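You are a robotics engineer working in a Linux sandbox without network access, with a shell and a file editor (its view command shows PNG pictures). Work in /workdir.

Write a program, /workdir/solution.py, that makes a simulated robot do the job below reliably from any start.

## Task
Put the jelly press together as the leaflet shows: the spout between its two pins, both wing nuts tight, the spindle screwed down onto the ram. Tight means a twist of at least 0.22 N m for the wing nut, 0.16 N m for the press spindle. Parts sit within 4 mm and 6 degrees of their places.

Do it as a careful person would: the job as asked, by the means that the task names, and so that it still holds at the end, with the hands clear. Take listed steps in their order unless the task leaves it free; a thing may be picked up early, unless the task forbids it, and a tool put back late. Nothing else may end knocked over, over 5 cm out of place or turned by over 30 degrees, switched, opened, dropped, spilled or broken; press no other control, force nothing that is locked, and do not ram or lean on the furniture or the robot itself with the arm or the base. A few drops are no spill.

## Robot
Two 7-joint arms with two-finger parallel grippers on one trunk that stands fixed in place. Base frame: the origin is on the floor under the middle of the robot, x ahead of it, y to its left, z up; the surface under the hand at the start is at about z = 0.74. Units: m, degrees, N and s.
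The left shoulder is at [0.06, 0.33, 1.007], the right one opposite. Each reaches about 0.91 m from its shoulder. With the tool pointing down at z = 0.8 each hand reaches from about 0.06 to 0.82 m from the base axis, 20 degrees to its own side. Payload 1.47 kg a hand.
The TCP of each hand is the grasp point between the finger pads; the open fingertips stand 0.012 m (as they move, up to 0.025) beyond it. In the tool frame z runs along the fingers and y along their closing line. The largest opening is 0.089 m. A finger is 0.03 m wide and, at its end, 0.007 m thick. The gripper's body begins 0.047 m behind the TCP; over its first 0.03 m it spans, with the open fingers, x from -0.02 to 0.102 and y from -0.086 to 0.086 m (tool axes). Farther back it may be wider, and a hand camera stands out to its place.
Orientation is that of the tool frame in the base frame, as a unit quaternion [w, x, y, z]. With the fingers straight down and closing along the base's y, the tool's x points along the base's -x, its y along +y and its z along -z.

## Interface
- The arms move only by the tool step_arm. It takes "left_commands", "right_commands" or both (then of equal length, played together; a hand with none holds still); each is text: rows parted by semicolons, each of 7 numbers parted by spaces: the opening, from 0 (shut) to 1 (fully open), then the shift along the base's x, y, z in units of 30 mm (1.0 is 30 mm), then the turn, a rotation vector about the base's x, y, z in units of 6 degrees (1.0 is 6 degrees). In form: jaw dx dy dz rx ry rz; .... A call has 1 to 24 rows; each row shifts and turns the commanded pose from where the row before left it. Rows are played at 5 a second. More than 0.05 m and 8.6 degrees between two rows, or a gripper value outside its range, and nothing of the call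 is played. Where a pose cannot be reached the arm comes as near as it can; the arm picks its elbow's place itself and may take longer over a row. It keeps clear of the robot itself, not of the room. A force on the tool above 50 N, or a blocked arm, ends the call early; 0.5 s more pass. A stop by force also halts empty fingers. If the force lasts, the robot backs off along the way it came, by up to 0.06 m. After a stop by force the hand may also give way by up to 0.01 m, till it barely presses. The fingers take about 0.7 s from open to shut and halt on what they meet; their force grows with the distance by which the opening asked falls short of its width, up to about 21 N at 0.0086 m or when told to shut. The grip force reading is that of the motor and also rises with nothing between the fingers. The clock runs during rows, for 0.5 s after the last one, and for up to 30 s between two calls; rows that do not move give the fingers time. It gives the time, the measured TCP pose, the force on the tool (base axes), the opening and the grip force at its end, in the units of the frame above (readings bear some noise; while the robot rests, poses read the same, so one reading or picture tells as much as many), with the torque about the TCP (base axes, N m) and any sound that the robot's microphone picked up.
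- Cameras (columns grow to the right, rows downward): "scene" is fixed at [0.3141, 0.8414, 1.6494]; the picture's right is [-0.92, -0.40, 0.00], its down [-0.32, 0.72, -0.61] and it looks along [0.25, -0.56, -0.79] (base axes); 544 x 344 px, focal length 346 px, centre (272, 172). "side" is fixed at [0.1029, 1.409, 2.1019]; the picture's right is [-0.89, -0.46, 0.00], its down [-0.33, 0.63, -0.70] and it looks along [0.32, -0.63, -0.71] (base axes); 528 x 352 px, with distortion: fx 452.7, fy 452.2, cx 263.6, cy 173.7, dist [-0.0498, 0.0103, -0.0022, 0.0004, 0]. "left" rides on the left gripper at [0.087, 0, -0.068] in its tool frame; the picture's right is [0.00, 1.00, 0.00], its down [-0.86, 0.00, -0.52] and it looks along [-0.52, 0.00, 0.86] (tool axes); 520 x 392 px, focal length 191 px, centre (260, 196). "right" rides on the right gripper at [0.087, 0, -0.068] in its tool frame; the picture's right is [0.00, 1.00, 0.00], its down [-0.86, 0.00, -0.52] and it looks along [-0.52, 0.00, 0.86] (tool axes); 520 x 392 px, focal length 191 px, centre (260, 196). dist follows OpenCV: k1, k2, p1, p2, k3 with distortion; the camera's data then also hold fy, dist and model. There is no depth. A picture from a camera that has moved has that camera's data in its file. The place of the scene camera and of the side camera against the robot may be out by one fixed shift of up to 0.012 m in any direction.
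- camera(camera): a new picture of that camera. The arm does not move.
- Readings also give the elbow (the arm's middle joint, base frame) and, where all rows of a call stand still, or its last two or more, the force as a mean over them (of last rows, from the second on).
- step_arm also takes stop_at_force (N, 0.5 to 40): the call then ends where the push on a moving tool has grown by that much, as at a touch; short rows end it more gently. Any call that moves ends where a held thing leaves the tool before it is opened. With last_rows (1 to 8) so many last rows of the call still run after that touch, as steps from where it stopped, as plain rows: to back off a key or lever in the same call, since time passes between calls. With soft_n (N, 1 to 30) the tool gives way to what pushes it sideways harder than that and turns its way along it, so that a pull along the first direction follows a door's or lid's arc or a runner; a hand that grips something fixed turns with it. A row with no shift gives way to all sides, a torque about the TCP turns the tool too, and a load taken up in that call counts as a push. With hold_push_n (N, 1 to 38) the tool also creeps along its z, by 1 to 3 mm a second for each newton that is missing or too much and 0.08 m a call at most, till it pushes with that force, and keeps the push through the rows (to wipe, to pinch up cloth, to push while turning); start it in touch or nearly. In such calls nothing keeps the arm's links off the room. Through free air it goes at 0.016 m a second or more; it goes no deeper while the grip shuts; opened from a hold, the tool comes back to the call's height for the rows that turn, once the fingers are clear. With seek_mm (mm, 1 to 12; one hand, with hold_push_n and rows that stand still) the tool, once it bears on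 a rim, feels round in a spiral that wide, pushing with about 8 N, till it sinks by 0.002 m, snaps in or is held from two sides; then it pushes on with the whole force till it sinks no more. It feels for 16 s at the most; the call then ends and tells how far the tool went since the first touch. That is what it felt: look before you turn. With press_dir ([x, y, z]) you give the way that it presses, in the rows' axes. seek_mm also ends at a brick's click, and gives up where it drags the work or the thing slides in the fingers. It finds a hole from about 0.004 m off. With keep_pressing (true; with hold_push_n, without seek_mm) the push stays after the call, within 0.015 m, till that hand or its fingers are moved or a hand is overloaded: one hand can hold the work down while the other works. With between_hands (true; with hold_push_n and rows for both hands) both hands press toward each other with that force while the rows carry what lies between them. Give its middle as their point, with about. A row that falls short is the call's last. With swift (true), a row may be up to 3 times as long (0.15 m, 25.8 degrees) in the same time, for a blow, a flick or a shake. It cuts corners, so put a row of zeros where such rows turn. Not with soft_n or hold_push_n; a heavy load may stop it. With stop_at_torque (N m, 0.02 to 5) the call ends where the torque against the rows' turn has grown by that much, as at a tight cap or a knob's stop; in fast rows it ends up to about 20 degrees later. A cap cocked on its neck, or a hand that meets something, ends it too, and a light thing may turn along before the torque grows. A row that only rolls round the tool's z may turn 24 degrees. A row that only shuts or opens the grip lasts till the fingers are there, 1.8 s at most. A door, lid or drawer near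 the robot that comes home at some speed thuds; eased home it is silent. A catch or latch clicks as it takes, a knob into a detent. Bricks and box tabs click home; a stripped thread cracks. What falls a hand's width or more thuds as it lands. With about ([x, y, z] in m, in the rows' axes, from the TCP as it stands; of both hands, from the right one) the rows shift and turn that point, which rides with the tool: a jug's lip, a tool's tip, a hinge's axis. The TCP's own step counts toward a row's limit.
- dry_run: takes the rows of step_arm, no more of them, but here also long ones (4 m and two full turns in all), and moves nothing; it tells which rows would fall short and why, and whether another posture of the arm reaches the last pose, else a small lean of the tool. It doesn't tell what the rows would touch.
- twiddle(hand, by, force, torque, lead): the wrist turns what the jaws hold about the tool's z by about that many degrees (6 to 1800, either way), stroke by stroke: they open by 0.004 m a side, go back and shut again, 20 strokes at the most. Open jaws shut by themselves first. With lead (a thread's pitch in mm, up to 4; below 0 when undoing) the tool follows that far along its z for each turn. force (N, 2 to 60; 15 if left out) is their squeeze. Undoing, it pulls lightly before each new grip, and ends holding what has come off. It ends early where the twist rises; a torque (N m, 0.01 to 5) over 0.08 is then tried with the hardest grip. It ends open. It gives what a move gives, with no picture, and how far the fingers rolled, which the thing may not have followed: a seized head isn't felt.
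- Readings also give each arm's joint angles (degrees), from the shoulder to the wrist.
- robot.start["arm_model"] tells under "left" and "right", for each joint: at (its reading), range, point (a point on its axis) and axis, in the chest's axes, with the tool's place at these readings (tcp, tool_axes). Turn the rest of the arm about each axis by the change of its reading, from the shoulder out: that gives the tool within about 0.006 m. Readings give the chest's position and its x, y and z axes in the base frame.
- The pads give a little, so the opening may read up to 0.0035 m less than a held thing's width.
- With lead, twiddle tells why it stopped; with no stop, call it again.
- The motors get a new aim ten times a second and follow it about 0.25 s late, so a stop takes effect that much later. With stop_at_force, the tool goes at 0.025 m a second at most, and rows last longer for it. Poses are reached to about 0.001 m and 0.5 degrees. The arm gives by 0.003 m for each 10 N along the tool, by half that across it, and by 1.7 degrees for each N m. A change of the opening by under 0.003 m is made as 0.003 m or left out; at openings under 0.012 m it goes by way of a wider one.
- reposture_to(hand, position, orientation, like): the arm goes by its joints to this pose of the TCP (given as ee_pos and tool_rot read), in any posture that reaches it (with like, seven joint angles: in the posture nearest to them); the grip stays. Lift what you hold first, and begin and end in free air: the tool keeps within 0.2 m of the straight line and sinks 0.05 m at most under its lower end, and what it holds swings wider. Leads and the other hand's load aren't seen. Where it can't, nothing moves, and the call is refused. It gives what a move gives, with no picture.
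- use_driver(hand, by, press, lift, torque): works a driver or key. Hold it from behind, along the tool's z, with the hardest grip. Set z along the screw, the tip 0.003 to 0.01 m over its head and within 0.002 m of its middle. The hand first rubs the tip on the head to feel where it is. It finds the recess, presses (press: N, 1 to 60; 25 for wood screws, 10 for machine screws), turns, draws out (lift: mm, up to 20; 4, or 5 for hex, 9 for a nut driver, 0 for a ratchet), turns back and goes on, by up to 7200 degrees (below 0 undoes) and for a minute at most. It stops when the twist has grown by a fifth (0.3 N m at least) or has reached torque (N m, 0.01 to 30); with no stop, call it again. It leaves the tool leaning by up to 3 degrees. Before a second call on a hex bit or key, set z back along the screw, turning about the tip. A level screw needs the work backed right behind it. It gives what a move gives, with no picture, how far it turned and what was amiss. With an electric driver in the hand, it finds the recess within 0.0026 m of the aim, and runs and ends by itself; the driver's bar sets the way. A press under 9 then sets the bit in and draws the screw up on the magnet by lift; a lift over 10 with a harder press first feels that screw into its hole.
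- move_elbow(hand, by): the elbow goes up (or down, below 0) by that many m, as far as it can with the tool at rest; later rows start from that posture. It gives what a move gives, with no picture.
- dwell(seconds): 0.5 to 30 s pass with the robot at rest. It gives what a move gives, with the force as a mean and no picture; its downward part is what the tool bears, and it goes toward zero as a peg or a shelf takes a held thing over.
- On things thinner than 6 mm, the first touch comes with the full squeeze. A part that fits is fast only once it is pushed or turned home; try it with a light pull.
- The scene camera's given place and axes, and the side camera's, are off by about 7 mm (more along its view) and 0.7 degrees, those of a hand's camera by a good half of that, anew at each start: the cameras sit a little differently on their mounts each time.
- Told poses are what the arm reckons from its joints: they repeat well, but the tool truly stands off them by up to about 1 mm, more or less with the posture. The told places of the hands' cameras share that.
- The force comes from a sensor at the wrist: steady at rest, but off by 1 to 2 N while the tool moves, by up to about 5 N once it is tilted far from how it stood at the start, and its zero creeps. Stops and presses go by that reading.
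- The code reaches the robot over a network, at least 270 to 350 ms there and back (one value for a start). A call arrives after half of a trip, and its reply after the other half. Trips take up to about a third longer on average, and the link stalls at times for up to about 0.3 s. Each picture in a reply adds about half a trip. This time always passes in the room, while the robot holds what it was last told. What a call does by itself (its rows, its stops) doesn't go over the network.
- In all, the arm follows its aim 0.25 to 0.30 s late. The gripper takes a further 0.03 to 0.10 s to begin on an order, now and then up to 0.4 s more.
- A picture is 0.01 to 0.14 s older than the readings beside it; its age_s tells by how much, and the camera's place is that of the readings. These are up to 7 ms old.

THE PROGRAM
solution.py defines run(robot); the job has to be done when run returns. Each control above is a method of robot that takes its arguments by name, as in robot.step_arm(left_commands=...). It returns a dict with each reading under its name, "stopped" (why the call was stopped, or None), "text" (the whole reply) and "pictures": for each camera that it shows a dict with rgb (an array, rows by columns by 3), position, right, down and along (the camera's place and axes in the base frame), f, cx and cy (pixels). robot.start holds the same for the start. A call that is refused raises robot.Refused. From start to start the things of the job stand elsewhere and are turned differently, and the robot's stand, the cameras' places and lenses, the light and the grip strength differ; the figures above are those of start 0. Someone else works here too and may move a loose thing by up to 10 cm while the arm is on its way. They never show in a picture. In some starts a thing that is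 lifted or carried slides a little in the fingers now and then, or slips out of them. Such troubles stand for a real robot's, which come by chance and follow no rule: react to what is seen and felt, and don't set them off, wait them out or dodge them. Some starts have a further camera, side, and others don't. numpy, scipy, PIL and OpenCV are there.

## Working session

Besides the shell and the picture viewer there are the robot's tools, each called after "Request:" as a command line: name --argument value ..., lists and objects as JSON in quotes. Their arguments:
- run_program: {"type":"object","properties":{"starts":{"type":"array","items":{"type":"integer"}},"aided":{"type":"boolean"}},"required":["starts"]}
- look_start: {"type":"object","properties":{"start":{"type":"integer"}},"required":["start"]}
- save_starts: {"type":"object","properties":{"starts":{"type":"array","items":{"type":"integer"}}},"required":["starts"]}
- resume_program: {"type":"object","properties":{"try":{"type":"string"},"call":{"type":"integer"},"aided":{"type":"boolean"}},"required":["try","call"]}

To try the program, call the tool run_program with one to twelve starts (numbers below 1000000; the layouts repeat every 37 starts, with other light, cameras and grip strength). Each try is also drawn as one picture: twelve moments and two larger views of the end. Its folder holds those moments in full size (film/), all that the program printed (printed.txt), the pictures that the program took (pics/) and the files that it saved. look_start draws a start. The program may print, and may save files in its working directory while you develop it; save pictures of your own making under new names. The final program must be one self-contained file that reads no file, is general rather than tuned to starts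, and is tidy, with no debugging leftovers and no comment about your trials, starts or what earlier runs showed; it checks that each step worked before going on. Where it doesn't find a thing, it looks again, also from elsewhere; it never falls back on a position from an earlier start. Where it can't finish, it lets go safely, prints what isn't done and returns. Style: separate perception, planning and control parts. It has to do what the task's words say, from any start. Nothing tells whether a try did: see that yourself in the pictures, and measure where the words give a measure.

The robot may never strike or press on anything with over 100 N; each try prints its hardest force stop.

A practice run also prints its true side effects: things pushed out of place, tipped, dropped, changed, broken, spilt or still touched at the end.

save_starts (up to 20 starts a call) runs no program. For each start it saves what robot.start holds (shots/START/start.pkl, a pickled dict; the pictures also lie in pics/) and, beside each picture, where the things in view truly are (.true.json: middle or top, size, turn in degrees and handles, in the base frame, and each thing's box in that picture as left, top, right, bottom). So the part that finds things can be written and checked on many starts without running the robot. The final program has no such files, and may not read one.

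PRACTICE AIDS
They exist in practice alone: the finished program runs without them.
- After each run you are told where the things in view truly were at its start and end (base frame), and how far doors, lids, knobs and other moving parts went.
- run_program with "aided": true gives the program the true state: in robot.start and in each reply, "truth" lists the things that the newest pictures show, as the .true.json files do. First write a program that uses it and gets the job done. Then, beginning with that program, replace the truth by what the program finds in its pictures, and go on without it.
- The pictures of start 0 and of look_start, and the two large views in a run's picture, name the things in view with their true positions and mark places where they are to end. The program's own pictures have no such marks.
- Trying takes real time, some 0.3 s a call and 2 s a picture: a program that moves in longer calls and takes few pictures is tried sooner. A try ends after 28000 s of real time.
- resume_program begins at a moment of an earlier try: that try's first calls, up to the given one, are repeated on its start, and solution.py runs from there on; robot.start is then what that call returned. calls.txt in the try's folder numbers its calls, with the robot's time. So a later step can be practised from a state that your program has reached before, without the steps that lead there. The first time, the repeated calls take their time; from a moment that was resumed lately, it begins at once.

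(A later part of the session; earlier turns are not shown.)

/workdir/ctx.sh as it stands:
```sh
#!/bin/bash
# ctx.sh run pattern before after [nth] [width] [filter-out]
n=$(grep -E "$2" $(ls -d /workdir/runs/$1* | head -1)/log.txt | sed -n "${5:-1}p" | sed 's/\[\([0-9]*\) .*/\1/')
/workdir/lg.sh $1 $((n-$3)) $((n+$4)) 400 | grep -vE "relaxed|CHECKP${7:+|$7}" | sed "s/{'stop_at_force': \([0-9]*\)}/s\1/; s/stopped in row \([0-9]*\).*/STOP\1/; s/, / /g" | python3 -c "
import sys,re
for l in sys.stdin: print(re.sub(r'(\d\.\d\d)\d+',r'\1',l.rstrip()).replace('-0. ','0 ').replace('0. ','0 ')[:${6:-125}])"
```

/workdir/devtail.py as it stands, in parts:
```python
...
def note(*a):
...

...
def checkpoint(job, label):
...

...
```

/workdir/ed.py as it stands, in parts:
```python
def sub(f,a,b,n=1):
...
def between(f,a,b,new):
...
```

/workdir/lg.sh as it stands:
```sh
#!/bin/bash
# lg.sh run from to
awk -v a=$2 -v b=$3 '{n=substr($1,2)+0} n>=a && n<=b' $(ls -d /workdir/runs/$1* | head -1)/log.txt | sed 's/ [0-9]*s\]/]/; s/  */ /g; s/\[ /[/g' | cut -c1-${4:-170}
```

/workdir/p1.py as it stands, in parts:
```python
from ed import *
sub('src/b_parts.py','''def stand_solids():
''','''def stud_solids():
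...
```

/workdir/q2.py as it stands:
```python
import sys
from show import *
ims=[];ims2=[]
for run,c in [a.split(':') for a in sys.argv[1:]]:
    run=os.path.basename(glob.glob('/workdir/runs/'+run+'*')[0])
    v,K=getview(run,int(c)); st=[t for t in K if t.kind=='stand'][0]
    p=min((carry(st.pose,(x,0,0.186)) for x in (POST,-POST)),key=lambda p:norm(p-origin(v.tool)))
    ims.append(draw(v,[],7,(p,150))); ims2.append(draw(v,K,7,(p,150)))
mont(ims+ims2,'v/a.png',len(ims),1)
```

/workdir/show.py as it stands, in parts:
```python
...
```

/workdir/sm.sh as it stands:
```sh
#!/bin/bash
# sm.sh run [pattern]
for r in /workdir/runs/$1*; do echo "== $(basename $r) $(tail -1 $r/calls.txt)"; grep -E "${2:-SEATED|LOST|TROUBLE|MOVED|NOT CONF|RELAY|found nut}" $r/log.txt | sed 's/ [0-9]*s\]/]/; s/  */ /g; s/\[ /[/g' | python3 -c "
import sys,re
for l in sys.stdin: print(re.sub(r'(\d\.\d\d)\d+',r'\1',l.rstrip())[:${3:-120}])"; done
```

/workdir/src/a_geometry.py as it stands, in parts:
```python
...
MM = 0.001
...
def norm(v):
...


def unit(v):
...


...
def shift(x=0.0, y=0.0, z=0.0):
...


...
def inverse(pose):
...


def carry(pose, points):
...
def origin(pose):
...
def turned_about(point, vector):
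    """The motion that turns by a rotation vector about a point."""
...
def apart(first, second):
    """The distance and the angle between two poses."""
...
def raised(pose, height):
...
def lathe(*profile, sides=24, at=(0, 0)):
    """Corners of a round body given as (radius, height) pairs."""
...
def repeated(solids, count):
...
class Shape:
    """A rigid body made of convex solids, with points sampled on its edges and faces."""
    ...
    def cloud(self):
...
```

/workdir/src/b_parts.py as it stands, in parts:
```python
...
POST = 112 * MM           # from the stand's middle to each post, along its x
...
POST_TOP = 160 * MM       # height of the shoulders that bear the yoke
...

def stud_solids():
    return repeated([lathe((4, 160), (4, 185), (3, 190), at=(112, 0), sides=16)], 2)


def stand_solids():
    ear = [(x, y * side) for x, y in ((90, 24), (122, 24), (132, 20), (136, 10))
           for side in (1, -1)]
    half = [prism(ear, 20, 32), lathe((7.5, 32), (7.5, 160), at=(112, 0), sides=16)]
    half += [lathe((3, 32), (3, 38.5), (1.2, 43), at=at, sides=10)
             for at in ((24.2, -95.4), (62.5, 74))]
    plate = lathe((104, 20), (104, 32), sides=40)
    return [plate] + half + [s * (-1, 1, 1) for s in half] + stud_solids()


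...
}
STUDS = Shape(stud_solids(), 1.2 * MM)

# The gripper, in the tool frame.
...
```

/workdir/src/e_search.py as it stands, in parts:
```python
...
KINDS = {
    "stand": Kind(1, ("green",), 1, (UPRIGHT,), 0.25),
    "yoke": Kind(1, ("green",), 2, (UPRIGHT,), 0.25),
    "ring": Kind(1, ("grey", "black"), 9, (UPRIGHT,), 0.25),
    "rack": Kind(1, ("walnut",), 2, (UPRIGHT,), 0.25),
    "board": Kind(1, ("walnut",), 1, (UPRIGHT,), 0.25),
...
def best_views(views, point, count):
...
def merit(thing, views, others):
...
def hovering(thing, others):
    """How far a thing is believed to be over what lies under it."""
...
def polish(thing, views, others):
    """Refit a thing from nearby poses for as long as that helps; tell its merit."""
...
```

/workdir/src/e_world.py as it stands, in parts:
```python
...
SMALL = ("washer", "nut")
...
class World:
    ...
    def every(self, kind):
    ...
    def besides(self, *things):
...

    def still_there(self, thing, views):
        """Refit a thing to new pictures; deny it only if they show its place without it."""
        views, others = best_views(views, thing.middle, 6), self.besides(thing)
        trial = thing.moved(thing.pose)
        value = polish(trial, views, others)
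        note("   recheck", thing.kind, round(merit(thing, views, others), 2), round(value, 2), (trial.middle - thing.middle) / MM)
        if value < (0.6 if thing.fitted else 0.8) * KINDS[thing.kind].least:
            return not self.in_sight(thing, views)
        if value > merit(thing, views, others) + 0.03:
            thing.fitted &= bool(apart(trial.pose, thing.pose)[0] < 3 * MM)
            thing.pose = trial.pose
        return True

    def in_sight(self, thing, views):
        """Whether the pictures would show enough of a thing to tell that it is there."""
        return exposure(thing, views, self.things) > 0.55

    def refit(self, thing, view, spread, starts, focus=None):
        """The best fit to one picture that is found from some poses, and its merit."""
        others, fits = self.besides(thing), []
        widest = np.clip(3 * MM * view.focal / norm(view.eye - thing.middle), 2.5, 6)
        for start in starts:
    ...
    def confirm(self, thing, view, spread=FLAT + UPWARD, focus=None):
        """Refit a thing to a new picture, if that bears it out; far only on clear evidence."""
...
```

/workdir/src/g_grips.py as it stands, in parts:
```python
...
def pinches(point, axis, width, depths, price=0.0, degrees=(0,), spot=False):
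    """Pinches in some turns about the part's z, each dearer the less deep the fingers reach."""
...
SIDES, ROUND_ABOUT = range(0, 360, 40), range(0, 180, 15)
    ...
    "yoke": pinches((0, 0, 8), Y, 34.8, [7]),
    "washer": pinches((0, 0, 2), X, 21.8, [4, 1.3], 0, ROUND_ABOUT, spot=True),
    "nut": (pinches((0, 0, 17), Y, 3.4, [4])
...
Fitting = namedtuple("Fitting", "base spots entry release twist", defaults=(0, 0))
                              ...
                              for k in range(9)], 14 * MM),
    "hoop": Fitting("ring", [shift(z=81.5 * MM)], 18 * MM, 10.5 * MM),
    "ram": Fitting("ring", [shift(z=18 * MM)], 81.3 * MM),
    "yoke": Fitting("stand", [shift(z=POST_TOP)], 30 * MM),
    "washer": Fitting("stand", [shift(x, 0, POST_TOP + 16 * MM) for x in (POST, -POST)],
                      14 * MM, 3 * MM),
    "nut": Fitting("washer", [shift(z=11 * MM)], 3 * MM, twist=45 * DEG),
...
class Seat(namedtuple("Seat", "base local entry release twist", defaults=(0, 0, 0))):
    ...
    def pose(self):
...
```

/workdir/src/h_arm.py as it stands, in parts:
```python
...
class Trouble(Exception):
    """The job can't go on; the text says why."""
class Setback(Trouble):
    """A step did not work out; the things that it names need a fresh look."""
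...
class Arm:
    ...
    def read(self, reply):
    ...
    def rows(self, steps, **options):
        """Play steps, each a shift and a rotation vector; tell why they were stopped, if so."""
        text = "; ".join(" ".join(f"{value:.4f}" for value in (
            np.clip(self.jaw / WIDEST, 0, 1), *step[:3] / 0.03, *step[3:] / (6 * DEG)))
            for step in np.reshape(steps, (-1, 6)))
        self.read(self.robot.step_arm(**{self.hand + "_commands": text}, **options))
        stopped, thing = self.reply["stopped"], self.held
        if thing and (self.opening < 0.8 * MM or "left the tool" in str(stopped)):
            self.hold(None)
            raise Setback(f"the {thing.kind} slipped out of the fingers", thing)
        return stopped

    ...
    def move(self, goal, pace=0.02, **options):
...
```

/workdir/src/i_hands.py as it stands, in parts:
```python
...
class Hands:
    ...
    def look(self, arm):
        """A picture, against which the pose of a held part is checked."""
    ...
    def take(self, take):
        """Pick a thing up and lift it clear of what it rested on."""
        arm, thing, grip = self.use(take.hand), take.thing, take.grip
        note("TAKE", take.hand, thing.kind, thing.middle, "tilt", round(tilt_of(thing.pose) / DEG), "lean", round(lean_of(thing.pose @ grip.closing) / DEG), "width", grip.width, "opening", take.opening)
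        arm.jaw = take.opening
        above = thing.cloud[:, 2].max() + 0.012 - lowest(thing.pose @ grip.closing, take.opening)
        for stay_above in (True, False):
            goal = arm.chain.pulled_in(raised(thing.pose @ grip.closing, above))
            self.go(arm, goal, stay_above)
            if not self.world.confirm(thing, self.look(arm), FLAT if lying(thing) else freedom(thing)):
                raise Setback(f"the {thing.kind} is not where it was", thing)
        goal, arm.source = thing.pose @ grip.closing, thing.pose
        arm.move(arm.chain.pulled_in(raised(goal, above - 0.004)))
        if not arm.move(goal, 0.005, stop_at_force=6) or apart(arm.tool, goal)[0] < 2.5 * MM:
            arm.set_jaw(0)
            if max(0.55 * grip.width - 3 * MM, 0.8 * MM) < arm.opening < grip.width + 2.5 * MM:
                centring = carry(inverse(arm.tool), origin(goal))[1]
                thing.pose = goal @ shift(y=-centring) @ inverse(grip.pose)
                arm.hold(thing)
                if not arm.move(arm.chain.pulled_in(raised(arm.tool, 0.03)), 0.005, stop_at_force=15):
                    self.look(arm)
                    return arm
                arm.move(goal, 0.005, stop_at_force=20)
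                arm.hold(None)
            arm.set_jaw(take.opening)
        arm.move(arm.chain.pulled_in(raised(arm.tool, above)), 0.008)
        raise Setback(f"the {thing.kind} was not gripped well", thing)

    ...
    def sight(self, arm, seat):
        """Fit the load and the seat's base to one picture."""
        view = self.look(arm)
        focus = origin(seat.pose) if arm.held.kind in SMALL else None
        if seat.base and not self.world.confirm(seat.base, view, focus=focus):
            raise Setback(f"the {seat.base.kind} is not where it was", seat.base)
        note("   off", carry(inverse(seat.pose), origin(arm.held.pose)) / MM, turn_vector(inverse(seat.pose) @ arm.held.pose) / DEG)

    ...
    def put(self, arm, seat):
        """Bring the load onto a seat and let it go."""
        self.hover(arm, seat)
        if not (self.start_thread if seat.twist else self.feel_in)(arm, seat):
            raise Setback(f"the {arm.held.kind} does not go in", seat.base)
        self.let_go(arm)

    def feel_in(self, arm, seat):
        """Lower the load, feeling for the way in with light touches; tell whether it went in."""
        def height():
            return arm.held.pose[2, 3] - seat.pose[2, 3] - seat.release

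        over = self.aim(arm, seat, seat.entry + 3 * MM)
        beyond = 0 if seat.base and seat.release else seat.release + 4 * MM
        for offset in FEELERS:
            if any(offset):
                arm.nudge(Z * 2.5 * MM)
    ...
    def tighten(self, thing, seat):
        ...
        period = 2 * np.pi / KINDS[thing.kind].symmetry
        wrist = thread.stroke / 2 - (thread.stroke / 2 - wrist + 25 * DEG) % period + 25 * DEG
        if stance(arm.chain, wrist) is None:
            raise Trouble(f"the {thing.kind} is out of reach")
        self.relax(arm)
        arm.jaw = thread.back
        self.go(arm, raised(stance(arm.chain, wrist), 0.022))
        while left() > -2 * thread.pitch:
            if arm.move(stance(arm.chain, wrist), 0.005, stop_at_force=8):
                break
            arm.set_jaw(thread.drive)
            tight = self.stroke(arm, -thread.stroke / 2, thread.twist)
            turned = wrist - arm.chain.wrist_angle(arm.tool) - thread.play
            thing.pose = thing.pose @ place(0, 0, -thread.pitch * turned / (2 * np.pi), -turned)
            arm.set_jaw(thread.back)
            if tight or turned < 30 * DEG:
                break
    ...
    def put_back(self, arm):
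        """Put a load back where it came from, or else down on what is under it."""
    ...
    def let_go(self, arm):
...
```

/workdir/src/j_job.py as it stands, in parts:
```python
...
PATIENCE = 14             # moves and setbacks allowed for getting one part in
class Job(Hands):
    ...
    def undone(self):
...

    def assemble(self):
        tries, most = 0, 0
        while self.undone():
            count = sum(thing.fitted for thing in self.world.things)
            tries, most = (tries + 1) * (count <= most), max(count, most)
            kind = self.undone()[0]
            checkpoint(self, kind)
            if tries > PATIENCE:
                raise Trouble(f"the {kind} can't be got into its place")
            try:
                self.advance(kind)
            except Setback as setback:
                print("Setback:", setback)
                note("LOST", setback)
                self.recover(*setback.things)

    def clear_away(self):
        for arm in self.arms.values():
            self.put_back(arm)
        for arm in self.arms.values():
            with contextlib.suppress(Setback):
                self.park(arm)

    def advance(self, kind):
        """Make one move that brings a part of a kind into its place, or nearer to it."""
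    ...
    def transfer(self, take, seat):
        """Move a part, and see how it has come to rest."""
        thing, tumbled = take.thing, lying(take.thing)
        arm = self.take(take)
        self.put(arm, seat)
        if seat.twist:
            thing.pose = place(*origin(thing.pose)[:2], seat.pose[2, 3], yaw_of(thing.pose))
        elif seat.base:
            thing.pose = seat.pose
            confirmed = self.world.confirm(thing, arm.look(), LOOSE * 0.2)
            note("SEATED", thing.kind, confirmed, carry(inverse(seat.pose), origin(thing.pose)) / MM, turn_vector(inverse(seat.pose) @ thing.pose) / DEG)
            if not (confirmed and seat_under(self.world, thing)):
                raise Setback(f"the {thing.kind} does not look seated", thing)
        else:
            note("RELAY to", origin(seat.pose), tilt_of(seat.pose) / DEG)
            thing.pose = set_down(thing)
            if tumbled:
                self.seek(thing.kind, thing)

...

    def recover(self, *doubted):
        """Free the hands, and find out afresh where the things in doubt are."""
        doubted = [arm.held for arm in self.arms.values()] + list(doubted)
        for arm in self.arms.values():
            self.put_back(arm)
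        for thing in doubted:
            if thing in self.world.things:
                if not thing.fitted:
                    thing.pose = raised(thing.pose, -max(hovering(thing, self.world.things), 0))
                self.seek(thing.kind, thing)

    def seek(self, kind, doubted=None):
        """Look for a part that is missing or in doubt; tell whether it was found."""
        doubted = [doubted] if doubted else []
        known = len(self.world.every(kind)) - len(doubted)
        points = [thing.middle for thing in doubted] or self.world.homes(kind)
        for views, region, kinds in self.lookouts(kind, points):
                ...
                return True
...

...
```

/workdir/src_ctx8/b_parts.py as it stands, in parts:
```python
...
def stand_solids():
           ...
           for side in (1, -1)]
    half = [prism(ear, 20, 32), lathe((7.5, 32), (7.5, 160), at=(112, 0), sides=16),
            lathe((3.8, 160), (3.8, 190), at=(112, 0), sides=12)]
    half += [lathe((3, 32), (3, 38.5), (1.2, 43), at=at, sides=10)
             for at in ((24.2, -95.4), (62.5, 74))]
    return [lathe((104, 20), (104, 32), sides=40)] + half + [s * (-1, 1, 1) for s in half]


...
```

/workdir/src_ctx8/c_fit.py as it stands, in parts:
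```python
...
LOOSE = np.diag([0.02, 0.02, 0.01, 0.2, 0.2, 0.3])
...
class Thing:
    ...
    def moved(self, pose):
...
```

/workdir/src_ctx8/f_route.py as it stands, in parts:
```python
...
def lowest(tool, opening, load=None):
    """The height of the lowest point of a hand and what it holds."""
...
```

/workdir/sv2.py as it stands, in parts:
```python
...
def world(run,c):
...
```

```bash
cd /workdir; cat > p2.py <<'E'
from ed import *
sub('src/b_parts.py','''def stud_solids():
    return repeated([lathe((4, 160), (4, 185), (3, 190), at=(112, 0), sides=16)], 2)


''','')
sub('src/b_parts.py','''lathe((7.5, 32), (7.5, 160), at=(112, 0), sides=16)]''','''lathe((7.5, 32), (7.5, 160), at=(112, 0), sides=16),
            lathe((4, 160), (4, 185), (3, 190), at=(112, 0), sides=12)]''')
sub('src/b_parts.py','''    plate = lathe((104, 20), (104, 32), sides=40)
    return [plate] + half + [s * (-1, 1, 1) for s in half] + stud_solids()''','''    return [lathe((104, 20), (104, 32), sides=40)] + half + [s * (-1, 1, 1) for s in half]''')
sub('src/b_parts.py','''STUDS = Shape(stud_solids(), 1.2 * MM)
''','')
# washer: on the yoke, deep pinch unless it lies flat on something
sub('src/g_grips.py','''    "washer": pinches((0, 0, 2), X, 21.8, [4, 1.3], 0, ROUND_ABOUT, spot=True),''',
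'''    "washer": (pinches((0, 0, 2), X, 21.8, [4.5], 0, ROUND_ABOUT, spot=True)
               + pinches((0, 0, 2), X, 21.8, [1.3], 1.5, ROUND_ABOUT, spot=True)),''')
sub('src/g_grips.py','''    "washer": Fitting("stand", [shift(x, 0, POST_TOP + 16 * MM) for x in (POST, -POST)],
                      14 * MM, 3 * MM),''','''    "washer": Fitting("yoke", [shift(x, 0, 16 * MM) for x in (POST, -POST)], 14 * MM, 4 * MM),''')
sub('src/g_grips.py','''18 * MM, 10.5 * MM),''','''18 * MM, 11.5 * MM),''')
# take
sub('src/i_hands.py','''        if not arm.move(goal, 0.005, stop_at_force=6) or apart(arm.tool, goal)[0] < 2.5 * MM:
''','''        shallow = thing.cloud[:, 2].max() - lowest(goal, grip.width) < 4 * MM
        if (not arm.move(raised(goal, -3 * MM * shallow), 0.005, stop_at_force=6 - 3 * shallow)
                or apart(arm.tool, goal)[0] < 2.5 * MM):
''')
sub('src/i_hands.py','''0.005, stop_at_force=15):''','''0.005, stop_at_force=8):''')
sub('src/i_hands.py','''        """Fit the load and the seat's base to one picture."""
        view = self.look(arm)
        focus = origin(seat.pose) if arm.held.kind in SMALL else None
        if seat.base and not self.world.confirm(seat.base, view, focus=focus):
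''','''        """Fit the load and the seat's base to one picture; the yoke hides too much of its base."""
        view = self.look(arm)
        focus = origin(seat.pose) if arm.held.kind in SMALL else None
        if (seat.base and arm.held.kind != "yoke"
                and not self.world.confirm(seat.base, view, focus=focus)):
''')
sub('src/i_hands.py','''            raise Setback(f"the {arm.held.kind} does not go in", seat.base)
        self.let_go(arm)
''','''            raise Setback(f"the {arm.held.kind} does not go in", seat.base)
        if seat.base and arm.held.kind == "hoop":
            self.tip_down(arm, seat)
        self.let_go(arm)

    def tip_down(self, arm, seat):
        """Tip a load that is held by its rim till the far side rests on the seat."""
        middle = origin(arm.held.pose)
        across = (middle - carry(arm.tool, 0.02 * Z)) * (1, 1, 0)
        angle = (middle[2] - seat.pose[2, 3]) / (2 * norm(across))
        arm.move(turned_about(middle - across, np.cross(Z, unit(across)) * angle) @ arm.tool)
''')
sub('src/j_job.py','''            thing.pose = seat.pose
            confirmed = self.world.confirm(thing, arm.look(), LOOSE * 0.2)
''','''            thing.pose, view = seat.pose, arm.look()
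            confirmed = self.world.confirm(thing, view, LOOSE * 0.2)
            if thing.kind == "ram":
                self.world.confirm(*self.world.every("stand"), view)
''')
between('src/e_world.py','''    def still_there(''','''    def in_sight(''','''    def still_there(self, thing, views):
        """Refit a thing to new pictures; deny it only if they show its place without it."""
        views, others = best_views(views, thing.middle, 6), self.besides(thing)
        trial = thing.moved(thing.pose)
        value = polish(trial, views, others)
        note("   recheck", thing.kind, round(merit(thing, views, others), 2), round(value, 2), (trial.middle - thing.middle) / MM)
        if value < (0.6 if thing.fitted else 0.8) * KINDS[thing.kind].least:
            return not self.in_sight(thing, views)
        if value > merit(thing, views, others) + 0.03:
            if thing.kind == "stand":
                self.move_press(trial.pose @ inverse(thing.pose))
            elif not thing.fitted:
                thing.pose = trial.pose
        return True

    def move_press(self, motion):
        for thing in self.things:
            if thing.fitted or thing.kind == "stand":
                thing.pose = motion @ thing.pose

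''')
E
python p2.py; sed -n 1,200p src/f_route.py
```

```text
# =============================================================================================
# Planning: reach, clearance and routes
# =============================================================================================

LONGEST_ARM = 0.642       # from shoulder to wrist, with the elbow still a little bent
FLANGE = 0.247            # from the TCP back to the level of the wrist joint
WRIST_OFFSET = 0.076      # from the tool's axis to the wrist joint
ROW_SHIFT, ROW_TURN = 0.035, 8 * DEG
OVER_LOOSE_THINGS = TABLE + 0.115
BERTH = 0.02              # clearance kept while crossing the table

Load = namedtuple("Load", "shape pose")               # a held part; its pose is in the tool's frame
Route = namedtuple("Route", "across down joints")


class Chain:
    """The joints of one arm."""

    def __init__(self, model, chest):
        self.zero, self.limits = np.radians(model["at"]), np.radians(model["range"])
        self.points = carry(chest, model["point"])
        self.axes = unit(np.array(model["axis"]) @ chest[:3, :3].T)
        self.shoulder = self.points[0]
        self.tool = chest @ shift(*model["tcp"])
        self.tool[:3, :3] = chest[:3, :3] @ np.array(model["tool_axes"]).T
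        quarter, half = (np.array([turned_about(p, a * angle)
                                   for p, a in zip(self.points, self.axes)])
                         for angle in (np.pi / 2, np.pi))
        self.fixed = (np.eye(4) + half) / 2
        self.cosine, self.sine = np.eye(4) - self.fixed, quarter - self.fixed

    def forward(self, joints):
        """The tool's pose, and a point and the direction of each joint's axis."""
        angles = (joints - self.zero)[:, None, None]
        frames = np.array(list(itertools.accumulate(
            self.fixed + np.cos(angles) * self.cosine + np.sin(angles) * self.sine, np.matmul)))
        points, axes = (np.einsum("nij,nj->ni", frames[:, :3, :3], v)
                        for v in (self.points, self.axes))
        return frames[-1] @ self.tool, points + frames[:, :3, 3], axes

    def solve(self, joints, tool, moving=np.ones(7), rounds=12):
        """The joints that the least motion leads to for this pose, or None."""
        for _ in range(rounds):
            now, points, axes = self.forward(joints)
            error = np.r_[origin(tool) - origin(now), turn_vector(tool @ inverse(now))]
            if norm(error) < 1e-3:
                inside = np.all(np.abs(joints - self.limits.mean(1))
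                                < np.ptp(self.limits, axis=1) / 2 - 3 * DEG)
                return joints if inside else None
            slopes = np.hstack([np.cross(axes, origin(now) - points), axes]) * moving[:, None]
            step = slopes @ np.linalg.solve(slopes.T @ slopes + 1e-4 * np.eye(6), error)
            joints = joints + step * min(1, 0.3 / np.abs(step).max())
        return None

    def elbow_up(self, tool):
        """The joints for a pose with the upper arm not rolled, or None."""
        guess = np.radians([0, 10, 0, 100, 0, 90, 0])
        guess[0] = azimuth(origin(tool) - self.shoulder) * self.axes[0, 2]
        return self.solve(guess, tool, np.arange(7) != 2, 40)

    def stretch(self, tools):
        """About how far the wrist stands from the shoulder at each pose."""
        axis = tools[..., :3, 2]
        back = self.shoulder - tools[..., :3, 3] + FLANGE * axis
        along = np.sum(back * axis, -1)
        return np.hypot(along, norm(back - along[..., None] * axis) - WRIST_OFFSET)

    def wrist_angle(self, tools):
        """About how far the last joint is turned from the middle of its range at each pose."""
        side, axis = tools[..., :3, 0], tools[..., :3, 2]
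        level = side + (axis - Z) * side[..., 2:] / (1.0001 - axis[..., 2:])
        out = tools[..., :3, 3] - self.shoulder
        return wrap(np.arctan2(level[..., 1], level[..., 0]) - np.arctan2(out[..., 1], out[..., 0]))

    def effort(self, tools):
        """How awkward each pose is for the arm; infinite if it is out of reach."""
        lean, stretch, wrist = lean_of(tools), self.stretch(tools), abs(self.wrist_angle(tools))
        cost = lean + 10 * np.maximum(stretch - 0.61, 0) + np.maximum(wrist - 125 * DEG, 0)
        return np.where((lean < 58 * DEG) & (stretch < LONGEST_ARM) & (wrist < 155 * DEG),
                        cost, np.inf)

    def pulled_in(self, tool):
        """The pose, drawn level toward the shoulder till it is within reach."""
        inward = unit((self.shoulder - origin(tool)) * (1, 1, 0))
        for _ in range(20):
            excess = self.stretch(tool) - LONGEST_ARM
            if excess < 0.1 * MM:
                break
            tool = shift(*inward * excess) @ tool
        return tool

    def balls(self, joints):
        """Middles of balls that cover the links; the first ones cover the column."""
        tool, points, _ = self.forward(joints)
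        bones = [self.shoulder - 0.26 * Z, *points[[0, 2, 3, 4]],
                 origin(tool) - FLANGE * tool[:3, 2]]
        return np.vstack([np.linspace(a, b, n) for a, b, n in
                          zip(bones, bones[1:], (7, 7, 2, 9, 3))])


class Room:
    """What a moving hand must keep clear of: points on things, and balls on the robot."""

    LINK = 0.06

    def __init__(self, points, robot_balls=()):
        self.points = np.reshape(points, (-1, 3))
        self.balls = np.reshape(robot_balls, (-1, 3))
        self.tree = cKDTree(self.points)

    def gap(self, shape, pose, enough=BERTH):
        """The clearance of a body from the things, the table aside."""
        near = self.tree.query_ball_point(carry(pose, shape.middle), shape.radius + enough,
                                          return_sorted=False)
        gap = shape.gap(carry(inverse(pose), self.points[near]), enough)
        return min(gap, shape.gap(carry(inverse(pose), self.balls), enough + self.LINK) - self.LINK)

    def hand_gap(self, tool, opening, load=None, enough=BERTH):
        gap = self.gap(gripper(opening), tool, enough)
        return min(gap, self.gap(load.shape, tool @ load.pose, enough)) if load else gap

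    def links_clear(self, balls):
        """Whether an arm's moving links are clear of the table, the things and the robot."""
        balls = balls[14:]
        others = norm(balls[:, None] - self.balls[7:]).min(initial=1) - 2 * self.LINK
        things = self.tree.query(balls, distance_upper_bound=0.1)[0].min() - self.LINK
        return min(others, things, balls[:, 2].min() - self.LINK - TABLE) > 0.005


def lowest(tool, opening, load=None):
    """The height of the lowest point of a hand and what it holds."""
    low = carry(tool, gripper(opening).corners)[:, 2].min()
    return min(low, carry(tool @ load.pose, load.shape.corners)[:, 2].min()) if load else low


def glide(start, end, spin=None, when=(0, 1), step=ROW_SHIFT):
    """Tool poses along a line, turning by spin about the vertical over a part of the way."""
    (yaw, lean), (last_yaw, last_lean) = yaw_and_lean(start), yaw_and_lean(end)
    spin = wrap(last_yaw - yaw) if spin is None else spin
    moves = norm(origin(end) - origin(start)) / step
    turns = 1.05 * np.hypot(spin, norm(last_lean - lean)) / ROW_TURN
    knots = np.unique([0, *when, 1])
    poses = []
    for a, b in zip(knots, knots[1:]):
        count = max(moves * (b - a), turns if a == when[0] else 0, 1e-6)
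        for t in np.linspace(a, b, int(np.ceil(count)) + 1)[1:]:
            share = np.interp(t, when, (0, 1))
            poses.append(tool_pose(origin(start) + t * (origin(end) - origin(start)),
                                   yaw + share * spin, lean + share * (last_lean - lean)))
    return poses


def follow(chain, joints, poses, room):
    """The joints at the end of a way, or None if the arm can't go it."""
    for pose in poses:
        joints = chain.solve(joints, pose)
        if joints is None or not room.links_clear(chain.balls(joints)):
            return None
    return joints


def find_route(chain, joints, start, goal, room, opening, load=None):
    """A route that leads up, across and down to the goal; or None."""
    def column(foot, height):
        line = glide(foot, raised(foot, height - foot[2, 3]), step=0.02)
        return [foot] + [chain.pulled_in(pose) for pose in line]

    def clear(poses, margin):
        return all(room.hand_gap(pose, opening, load, margin + MM) >= margin for pose in poses)

    margins = [min(most, room.hand_gap(end, opening, load) - slack)
               for end, most, slack in ((start, 0, 2 * MM), (goal, 3 * MM, 0.7 * MM))]
    base = max(end[2, 3] + max(0, OVER_LOOSE_THINGS - lowest(end, opening, load))
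               for end in (start, goal))
    spin = wrap(yaw_and_lean(goal)[0] - yaw_and_lean(start)[0])
    for height in base + np.array([0, 0.02, 0.045, 0.07, 0.1, 0.14, 0.18, 0.23]):
        up, down = column(start, height), column(goal, height)[::-1]
        if not (clear(up, margins[0]) and clear(down, margins[1])):
            continue
        for way, when in itertools.product((spin, spin - np.copysign(2 * np.pi, spin)),
                                           ((0, 1), (0.5, 1), (0, 0.5))):
            across = [chain.pulled_in(pose) for pose in glide(up[-1], down[0], way, when)]
            if min(lowest(pose, opening, load) for pose in across) < OVER_LOOSE_THINGS - 0.01:
                continue
            if clear(across, BERTH - MM):
                end = follow(chain, joints, up[1:] + across + down[1:], room)
                if end is not None:
                    return Route(up[1:] + across, down[1:], end)
    return None
```

```bash
cd /workdir; cat > p3.py <<'E'
from ed import *
between('src/j_job.py','''    def assemble(''','''    def clear_away(''','''    def assemble(self):
        tries, most, doubted = 0, 0, []
        while self.undone() or doubted:
            count = sum(thing.fitted for thing in self.world.things)
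            tries, most = (tries + 1) * (count <= most), max(count, most)
            checkpoint(self, self.undone()[:1])
            if tries > PATIENCE:
                raise Trouble("the next part can't be got into its place")
            try:
                self.recover(doubted)
                for kind in self.undone()[:1]:
                    self.advance(kind)
            except Setback as setback:
                print("Setback:", setback)
                note("LOST", setback)
                doubted += setback.things

''')
between('src/j_job.py','''    def recover(''','''    def seek(''','''    def recover(self, doubted):
        """Free the hands, and work off a list of things whose places are in doubt."""
        for arm in self.arms.values():
            doubted.insert(0, arm.held)
            self.put_back(arm)
        while doubted:
            thing = doubted.pop(0)
            if thing in self.world.things:
                if not thing.fitted:
                    thing.pose = raised(thing.pose, -max(hovering(thing, self.world.things), 0))
                self.seek(thing.kind, thing)

''')
sub('src/h_arm.py','''        self.read(self.robot.step_arm(**{self.hand + "_commands": text}, **options))
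''','''        try:
            self.read(self.robot.step_arm(**{self.hand + "_commands": text}, **options))
        except self.robot.Refused as refusal:
            raise Setback(f"a move of the {self.hand} arm was refused: {refusal}") from None
''')
E
python p3.py; ./build.sh 036_start241 293
```

```text
(no output)
```

Request:
resume_program --try "036_start241" --call 293

```text
start 241: the program ran to its end; ended at 1789 s after 526 calls; force stops 1, the hardest at 50 N; side effects: jp screw is still touched; picture: runs/037_start241/film.png
truly, at the start (base frame, m): jelly press stand middle [0.627, 0.21, 0.835], turned -176.0 degrees; juice pan middle [0.449, 0.517, 0.75], turned 93.0 degrees; socket ring middle [0.669, 0.511, 0.749], turned -85.0 degrees; oak stave middle [0.327, 0.081, 0.787], turned -22.0 degrees; oak stave middle [0.459, 0.138, 0.787], turned 78.0 degrees; oak stave middle [0.551, -0.04, 0.787], turned -130.0 degrees; oak stave middle [0.341, -0.081, 0.787], turned 128.0 degrees; oak stave middle [0.335, -0.152, 0.787], turned 80.0 degrees; oak stave middle [0.45, -0.23, 0.787], turned -98.0 degrees; oak stave middle [0.386, 0.111, 0.787], turned -17.0 degrees; oak stave middle [0.447, 0.281, 0.787], turned 141.0 degrees; oak stave middle [0.377, -0.257, 0.787], turned -164.0 degrees; basket hoop middle [0.692, -0.013, 0.748], turned 85.0 degrees; wooden ram middle [0.708, 0.67, 0.788], turned 81.0 degrees; press yoke middle [0.385, 0.269, 0.751], turned -93.0 degrees; thick washer middle [0.501, -0.15, 0.758], turned -90.0 degrees
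truly, at the end (base frame, m): jelly press stand middle [0.626, 0.209, 0.835], turned -177.0 degrees; juice pan middle [0.626, 0.224, 0.782], turned -176.0 degrees; socket ring middle [0.628, 0.21, 0.785], turned -16.0 degrees; oak stave middle [0.661, 0.253, 0.827], turned -37.0 degrees; oak stave middle [0.682, 0.222, 0.827], turned 104.0 degrees; oak stave middle [0.678, 0.183, 0.827], turned 64.0 degrees; oak stave middle [0.589, 0.249, 0.827], turned -136.0 degrees; oak stave middle [0.65, 0.157, 0.827], turned -156.0 degrees; oak stave middle [0.612, 0.155, 0.827], turned -16.0 degrees; oak stave middle [0.581, 0.177, 0.827], turned -56.0 degrees; oak stave middle [0.572, 0.214, 0.827], turned -96.0 degrees; oak stave middle [0.624, 0.264, 0.827], turned 4.0 degrees; basket hoop middle [0.628, 0.211, 0.865], turned -16.0 degrees; wooden ram middle [0.628, 0.209, 0.842], turned -96.0 degrees; press yoke middle [0.627, 0.208, 0.911], turned 4.0 degrees; thick washer middle [0.514, 0.202, 0.918], turned -88.0 degrees
Setback: a move of the left arm was refused: the rows must be a list of 1 to 24 entries
Setback: a move of the left arm was refused: the rows must be a list of 1 to 24 entries
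Setback: a move of the left arm was refused: the rows must be a list of 1 to 24 entries
Setback: a move of the left arm was refused: the rows must be a list of 1 to 24 entries
Setback: a move of the left arm was refused: the rows must be a list of 1 to 24 entries
Setback: a move of the left arm was refused: the rows must be a list of 1 to 24 entries
Setback: a move of the left arm was refused: the rows must be a list of 1 to 24 entries
Setback: a move of the left arm was refused: the rows must be a list of 1 to 24 entries
Setback: a move of the left arm was refused: the rows must be a list of 1 to 24 entries
Setback: a move of the left arm was refused: the rows must be a list of 1 to 24 entries
Setback: a move of the left arm was refused: the rows must be a list of 1 to 24 entries
Setback: a move of the left arm was refused: the rows must be a list of 1 to 24 entries
Setback: a move of the left arm was refused: the rows must be a list of 1 to 24 entries
Setback: a move of the left arm was refused: the rows must be a list of 1 to 24 entries
Stopped: the next part can't be got into its place
undone: ['spindle']
```

```bash
cd /workdir; ./sm.sh 037 "SEATED|LOST|TAKE|RELAY|LEFT|TIGHT|found" 130 | uniq -f1 | head -40; ./ctx.sh 037 "refused" 12 1 1 170
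```

```text
== 037_start241 805 1788.5 s step_arm
[293] TAKE left hoop [0.69 -0.01 0.74] tilt 0 lean 0 width 0.00 opening 0.02
[312] LEFT 0.14
[316] SEATED hoop True [0.12 0.96 -0.34] [-0.21 -0.36 1.12]
[316] TAKE left ram [0.70 0.67 0.78] tilt 0 lean 10 width 0.03 opening 0.05
[335] LEFT 0.37
[337] RELAY to [0.66 0.6 0.74] 0.00
[337] TAKE left ram [0.66 0.6 0.78] tilt 0 lean 0 width 0.03 opening 0.05
[357] LEFT 0.14
[360] SEATED ram True [-0.93 0.5 2.76] [-1.60 0.47 0.21]
[360] TAKE left yoke [0.38 0.26 0.75] tilt 0 lean 0 width 0.03 opening 0.05
[380] LEFT 0.36
[383] SEATED yoke True [-0.99 0.35 0.82] [0.26 0.24 0.20]
[383] TAKE left washer [0.50 -0.15 0.75] tilt 0 lean 10 width 0.02 opening 0.04
[403] LEFT 8.98
[406] LEFT 9.92
[409] LEFT 10.19
[412] LEFT 10.12
[415] LEFT 9.89
[418] LEFT 10.29
[421] LEFT 0.83
[424] SEATED washer True [-0.47 -1.05 -0.36] [1.06 0.27 0.10]
[424] TAKE left washer [0.54 -0.15 0.75] tilt 0 lean 0 width 0.02 opening 0.04
[443] LEFT 9.43
[446] LEFT 9.33
[449] LEFT 9.43
[452] LEFT 9.53
[458] LEFT 9.43
[461] LEFT 9.33
[467] LEFT 9.23
[470] LEFT 9.43
[473] LEFT 9.33
[476] LEFT 9.53
[479] LEFT 9.33
[482] LEFT 9.23
[485] LEFT 9.53
[488] LEFT 8.83
[491] LEFT 9.23
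[494] LEFT 9.43
[497] LEFT 0.13
[753] . r 16x[0 0 -14. 0 0 0.] s3 p [625.1 195. 988.8] F [3.4 2.7 -0.1] T [-0.13 0.19 0.03] w54.0 g27 STOP12
[753] LEFT -3.82
[754] . r 14x[0 0 0 0 0 -45.] {'hold_push_n': 4 'press_dir': [-0.0 -0.0 -1.0] 'about': [0.00 0.01 -0.07]} p [615.3 201. 988.7] F [4.3 3.1 2.7] T [-0.11 -0.08 -0.01] w54.0
[755] . r 8x[0 0 6. 0 0 0.] s7 p [615.3 201.1 988.8] F [6.0 4.9 -2.0] T [-0.03 -0.12 -0.05] w54.0 g28
[756] . r 3x[0 0 0 0 0 0.] p [615.3 201.1 988.8] F [0.3 0.7 0.5] T [-0.12 0.06 -0.06] w62.8 g0
[757] . r 7x[0 0 36.9 0 0 0 ] p [613.7 200.9 1027.8] F [0.4 0.8 0.5] T [-0.13 0.05 -0.07] w62.8 g0
[758] . r 22x[-248.5 -594.1 52.5 -25.2 27.1 10.5] p [364.4 -393.5 1080.2] F [0.2 0.7 0.5] T [-0.11 0.03 -0.03] w62.8 g0
[759] . r 7x[-64.5 -156. 0.1 -5.4 7.6 3.4] p [300 -550.3 1080.7] F [0.4 0.7 0.3] T [-0.1 0.05 -0.02] w62.8 g0
[760] . r 4x[0 0 0 0 0 0.] p [300.2 -550.1 1080.6] F [0.5 0.7 0.4] T [-0.11 0.06 -0.02] w62.8 g0
[761] . r reposture_to {'position': [0.30 -0.55 1.08] 'orientation': [0.0 0.90 0.42 0.00] 'like': [-42.59 -29.57 0.0 125.90 0.10 83.62 -92.66]} p [300.6 -549.5 1080.7] F 
[762] . l 22x[300.3 -310.5 0 -0.4 -0.1 159.4] p [599.8 237.8 1080.6] F [0.3 0.5 -0.2] T [-0.06 0.03 0.0] w60.4 g0
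[763] . l 6x[28.4 -28.3 -56.4 -0.2 0 14.9] p [628.4 210.2 1024. ] F [0.8 0.3 0.1] T [-0.02 0.11 0.0] w60.4 g0
[764] . l 7x[-0.2 -0.7 -21.8 -0.1 -0.1 -0.1] s8 p [628. 209.5 1001.5] F [0.2 0.6 -0.1] T [-0.05 0.02 0.0] w60.4 g0
[765] . l 3x[0 0 0 0 0 0.] p [627.9 209.7 1001.6] F [0.1 0.4 -0.3] T [-0.02 0.0 0.0] w48.8 g27
[766] ! step_arm Refused('the rows must be a list of 1 to 24 entries')
[765] LOST a move of the left arm was refused: the rows must be a list of 1 to 24 entries
[766] . l 7x[0.3 -0.2 22.6 0.3 0.1 0 ] p [627.9 209.9 1023.8] F [0.7 0.7 -0.3] T [-0.08 0.09 0.0] w60.0 g0
```

```bash
cd /workdir; grep -E "stopped" runs/037_start241/log.txt | grep -v "stop_at" | cut -c1-330; ./lg.sh 037 424 446 150 | grep -vE "CHECK" | sed -E 's/([0-9]\.[0-9]{2})[0-9]+/\1/g'; ./lg.sh 037 495 500 150| sed -E 's/([0-9]\.[0-9]{2})[0-9]+/\1/g'; python q2.py 037:395 037:398 037:401 037:435 037:438 037:441
```

```text
[544 16s]    . l 3x[0. 0. 0. 0. 0. 0.] {'hold_push_n': 6, 'seek_mm': 4, 'press_dir': [-0.0, -0.0, -1.0]} p [736.7 217.4 966.8] F [-0.6, 0.5, 0.0] T [-0.09, 0.05, -0.02] w4.0 g26 stopped in row 3 (left hand): it sank and bears again, or is held from two sides; the commanded pose is now the measured one 
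[621 16s]    . l 1x[0. 0. 0. 0. 0. 0.]  p [737.7 218.5 953.3] F [0.4, 0.6, -0.4] T [0.01, 0.05, 0.0] w22.8 g0 stopped in row 1 (left hand): the held thing left the tool; the commanded pose is now the measured one 
[623 16s]    . l 1x[0. 0. 0. 0. 0. 0.]  p [738.  218.6 953.4] F [0.6, 0.9, 0.0] T [-0.07, 0.04, 0.03] w23.2 g1 stopped in row 1 (left hand): the held thing left the tool; the commanded pose is now the measured one 
[650 17s]    . l 3x[0. 0. 0. 0. 0. 0.] {'hold_push_n': 6, 'seek_mm': 4, 'press_dir': [-0.0, -0.0, -1.0]} p [514.8 201.6 964.7] F [1.1, -0.2, 0.1] T [0.0, 0.06, 0.01] w4.0 g26 stopped in row 3 (left hand): it sank and bears again, or is held from two sides; the commanded pose is now the measured one 
[805 19s]    . l 22x[-257.1  266.3   77.6   -0.2   -0.4 -136.4]  p [ 622.1  211.3 1018.1] F [0.0, 2.4, -0.1] T [-0.21, -0.01, 0.01] w27.6 g0 stopped in row 4 (left hand): the force on the tool passed its limit at 50 N (the readings are from after the stop); the commanded pose is now the measured one 
[424] confirm washer 0.37 [-0.03 0.00 0.00] 0.70 [-1.15 -0.23 -0.36] [0.83 -0.72 0.10]
[424] SEATED washer True [-0.47 -1.05 -0.36] [1.06 0.27 0.10]
[424] TAKE left washer [0.54 -0.15 0.75] tilt 0 lean 0 width 0.02 opening 0.04
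[425] . l 15x[-201.5 -362.4 20. 5.3 9.7 54.7] p [540.5 -149.2 981.3] F [0.4, 0.0, -0.1] T [0.01, 0.05, -0.01] w43.9 g0 
[426] confirm washer 0.83 [0.03 0.29 -0. ] 0.83 [0.07 0.40 -0.04 ] [0. 0. 0.]
[427] . l 13x[1.9 -1.2 -186.9 0. 0. 0.2] p [543. -150. 794.1] F [0.7, 0.3, 0.0] T [-0.03, 0.11, -0.01] w43.9 g0 
[428] confirm washer 0.64 [-0.67 0.25 0.00] 0.68 [-1.38 0.38 -0.54] [0. 0. 0.]
[429] . l 3x[-1.8 0.2 -4.2 0. 0.1 -0.3] p [540.8 -149.7 790.2] F [0.7, 0.3, -0.2] T [-0.03, 0.1, -0.01] w43.9 g0 
[430] . l 5x[0.4 -0.1 -12.9 0. 0. -0.1] {'stop_at_force': np.int64(6)} p [541.3 -150. 777.1] F [0.8, 0.5, 0.4] T [-0.05, 0.12, -0.01] w43.9 g0 
[431] . l 3x[0. 0. 0. 0. 0. 0.] p [541.3 -150. 777.2] F [0.9, 0.5, 0.4] T [-0.05, 0.13, -0.01] w22.1 g28 
[432] . l 9x[0. 0. 30. 0. 0. 0.] {'stop_at_force': 8} p [541.2 -149.7 807.7] F [0.6, 0.5, -0.4] T [-0.06, 0.09, -0.01] w22.1 g28 
[433] inhand washer 0.71 0.72 [-0. -0. -0.2] [0. 0. -0.] 
[434] . l 21x[-24.1 350.7 172.2 0.1 0.1 4.5] p [517.4 201.3 979.4] F [0.4, 0.2, 0.0] T [0.0, 0.05, -0.01] w22.1 g28 
[435] inhand washer 0.63 0.65 [-0. -0. -0.3] [0. -0. -0.] 
[435] confirm yoke 0.54 [-0.18 0.05 0.00] 0.58 [-0.58 0.00 0.30] [0. 0. -0.04]
[435] off [1.00 0.06 41.43] [0.12 0.25 0.03]
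[436] . l 3x[-1.1 -0.1 0. -0.1 -0.3 -0. ] p [516.5 200.8 979.6] F [0.2, 0.6, 0.2] T [-0.07, 0.02, -0.01] w22.1 g28 
[437] . l 4x[-0.2 0.4 -7.6 -0.2 -0.4 -0. ] {'stop_at_force': 4} p [515.9 201.8 972.1] F [0.3, 0.3, 0.1] T [-0.04, 0.03, 0.0] w22.1 g28 
[438] inhand washer 0.57 0.58 [-0. -0. -0.1] [0. 0. -0.] 
[438] confirm yoke 0.57 [0.24 0.02 -0. ] 0.56 [0.48 0.21 0.11] [0. 0. 0.09]
[438] off [-0.38 0.59 34.05] [-0.23 -0.43 0.03]
[439] . l 3x[0.6 -0.6 0. 0.2 0.5 -0. ] p [516.3 200.6 972.1] F [0.5, 0.1, 0.2] T [0.0, 0.07, 0.0] w22.1 g28 
[440] . l 6x[0.2 0.6 -16.1 -0.2 -0.2 0.1] {'stop_at_force': 4} p [516.6 200.9 955.6] F [0.2, 0.3, 0.3] T [-0.03, 0.03, -0.01] w22.1 g28 
[441] inhand washer 0.55 0.55 [0. -0. 0.] [-0. -0. -0.] 
[441] confirm yoke 0.53 [-0.00 0.02 -0. ] 0.54 [-0.13 0.56 -0.08 ] [0. 0. 0.33]
[441] off [0.07 -0.21 17.83] [-0.38 0.07 0.06]
[442] . l 3x[-0.1 0.1 0.2 0.4 -0. -0.1] {'stop_at_force': 4} p [516.6 200.7 955.7] F [0.4, 0.3, 0.1] T [-0.03, 0.05, -0.01] w22.1 g28 
[443] . l 12x[0. 0. -13.9 0. 0. 0. ] {'stop_at_force': 4} p [516.8 200.9 951.2] F [0.1, 0.2, 0.6] T [0.0, 0.05, -0.01] w22.1 g28 stopped in row 7 (lef
[443] LEFT 9.43
[444] . l 3x[0. 0. 2.5 0. 0. 0. ] p [516.9 200.8 953.5] F [0.2, 0.5, 0.1] T [-0.06, 0.02, -0.01] w22.1 g28 
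[445] . l 3x[-0.4 -0.5 0. -0.4 0.2 -0. ] p [517.1 200.9 953.4] F [0.1, 0.3, 0.2] T [-0.03, 0.01, -0.02] w22.1 g28 
[446] . l 10x[0. 0. -11.6 0. 0. 0. ] {'stop_at_force': 4} p [516.5 200.6 951.1] F [0.4, 0.3, 0.9] T [-0.02, 0.08, 0.0] w22.1 g28 stopped in row 5 (lef
[446] LEFT 9.33
[495] . l 3x[0. 0. 2.5 0. 0. 0. ] p [518.9 201.1 953.1] F [0.7, 0.4, -0.1] T [-0.04, 0.11, -0.01] w22.1 g28 
[496] . l 3x[-4.5 -0.3 0. -0.2 -0.2 -0. ] p [513.9 200.4 953.8] F [0.4, 0.4, -0.1] T [-0.05, 0.06, -0.01] w22.1 g28 
[497] . l 11x[0. 0. -12. 0. 0. 0.] {'stop_at_force': 4} p [514.2 201. 941.9] F [0.3, 0.5, 0.2] T [-0.05, 0.04, -0.01] w22.1 g28 
[497] LEFT 0.13
[498] . l 3x[0. 0. 0. 0. 0. 0.] p [514.2 201.2 941.9] F [0.3, 0.7, 0.1] T [-0.09, 0.05, -0.01] w30.7 g0 
[499] . l 5x[0. 0. 16.7 0. 0. 0. ] p [514.1 201. 958.6] F [0.1, 0.4, 0.2] T [-0.05, 0.01, -0.01] w30.7 g0 
[500] confirm washer 0.33 [0.00 0.00 -0.00] 0.62 [-1.76 0.29 -0.24] [-0.30 -0.89 0.52]
[500] SEATED washer True [-1.70 0.41 -0.24] [-0.37 -0.87 0.52]
[500] CHECKPOINT ['washer']
[500] CHECKPOINT ['nut']
```

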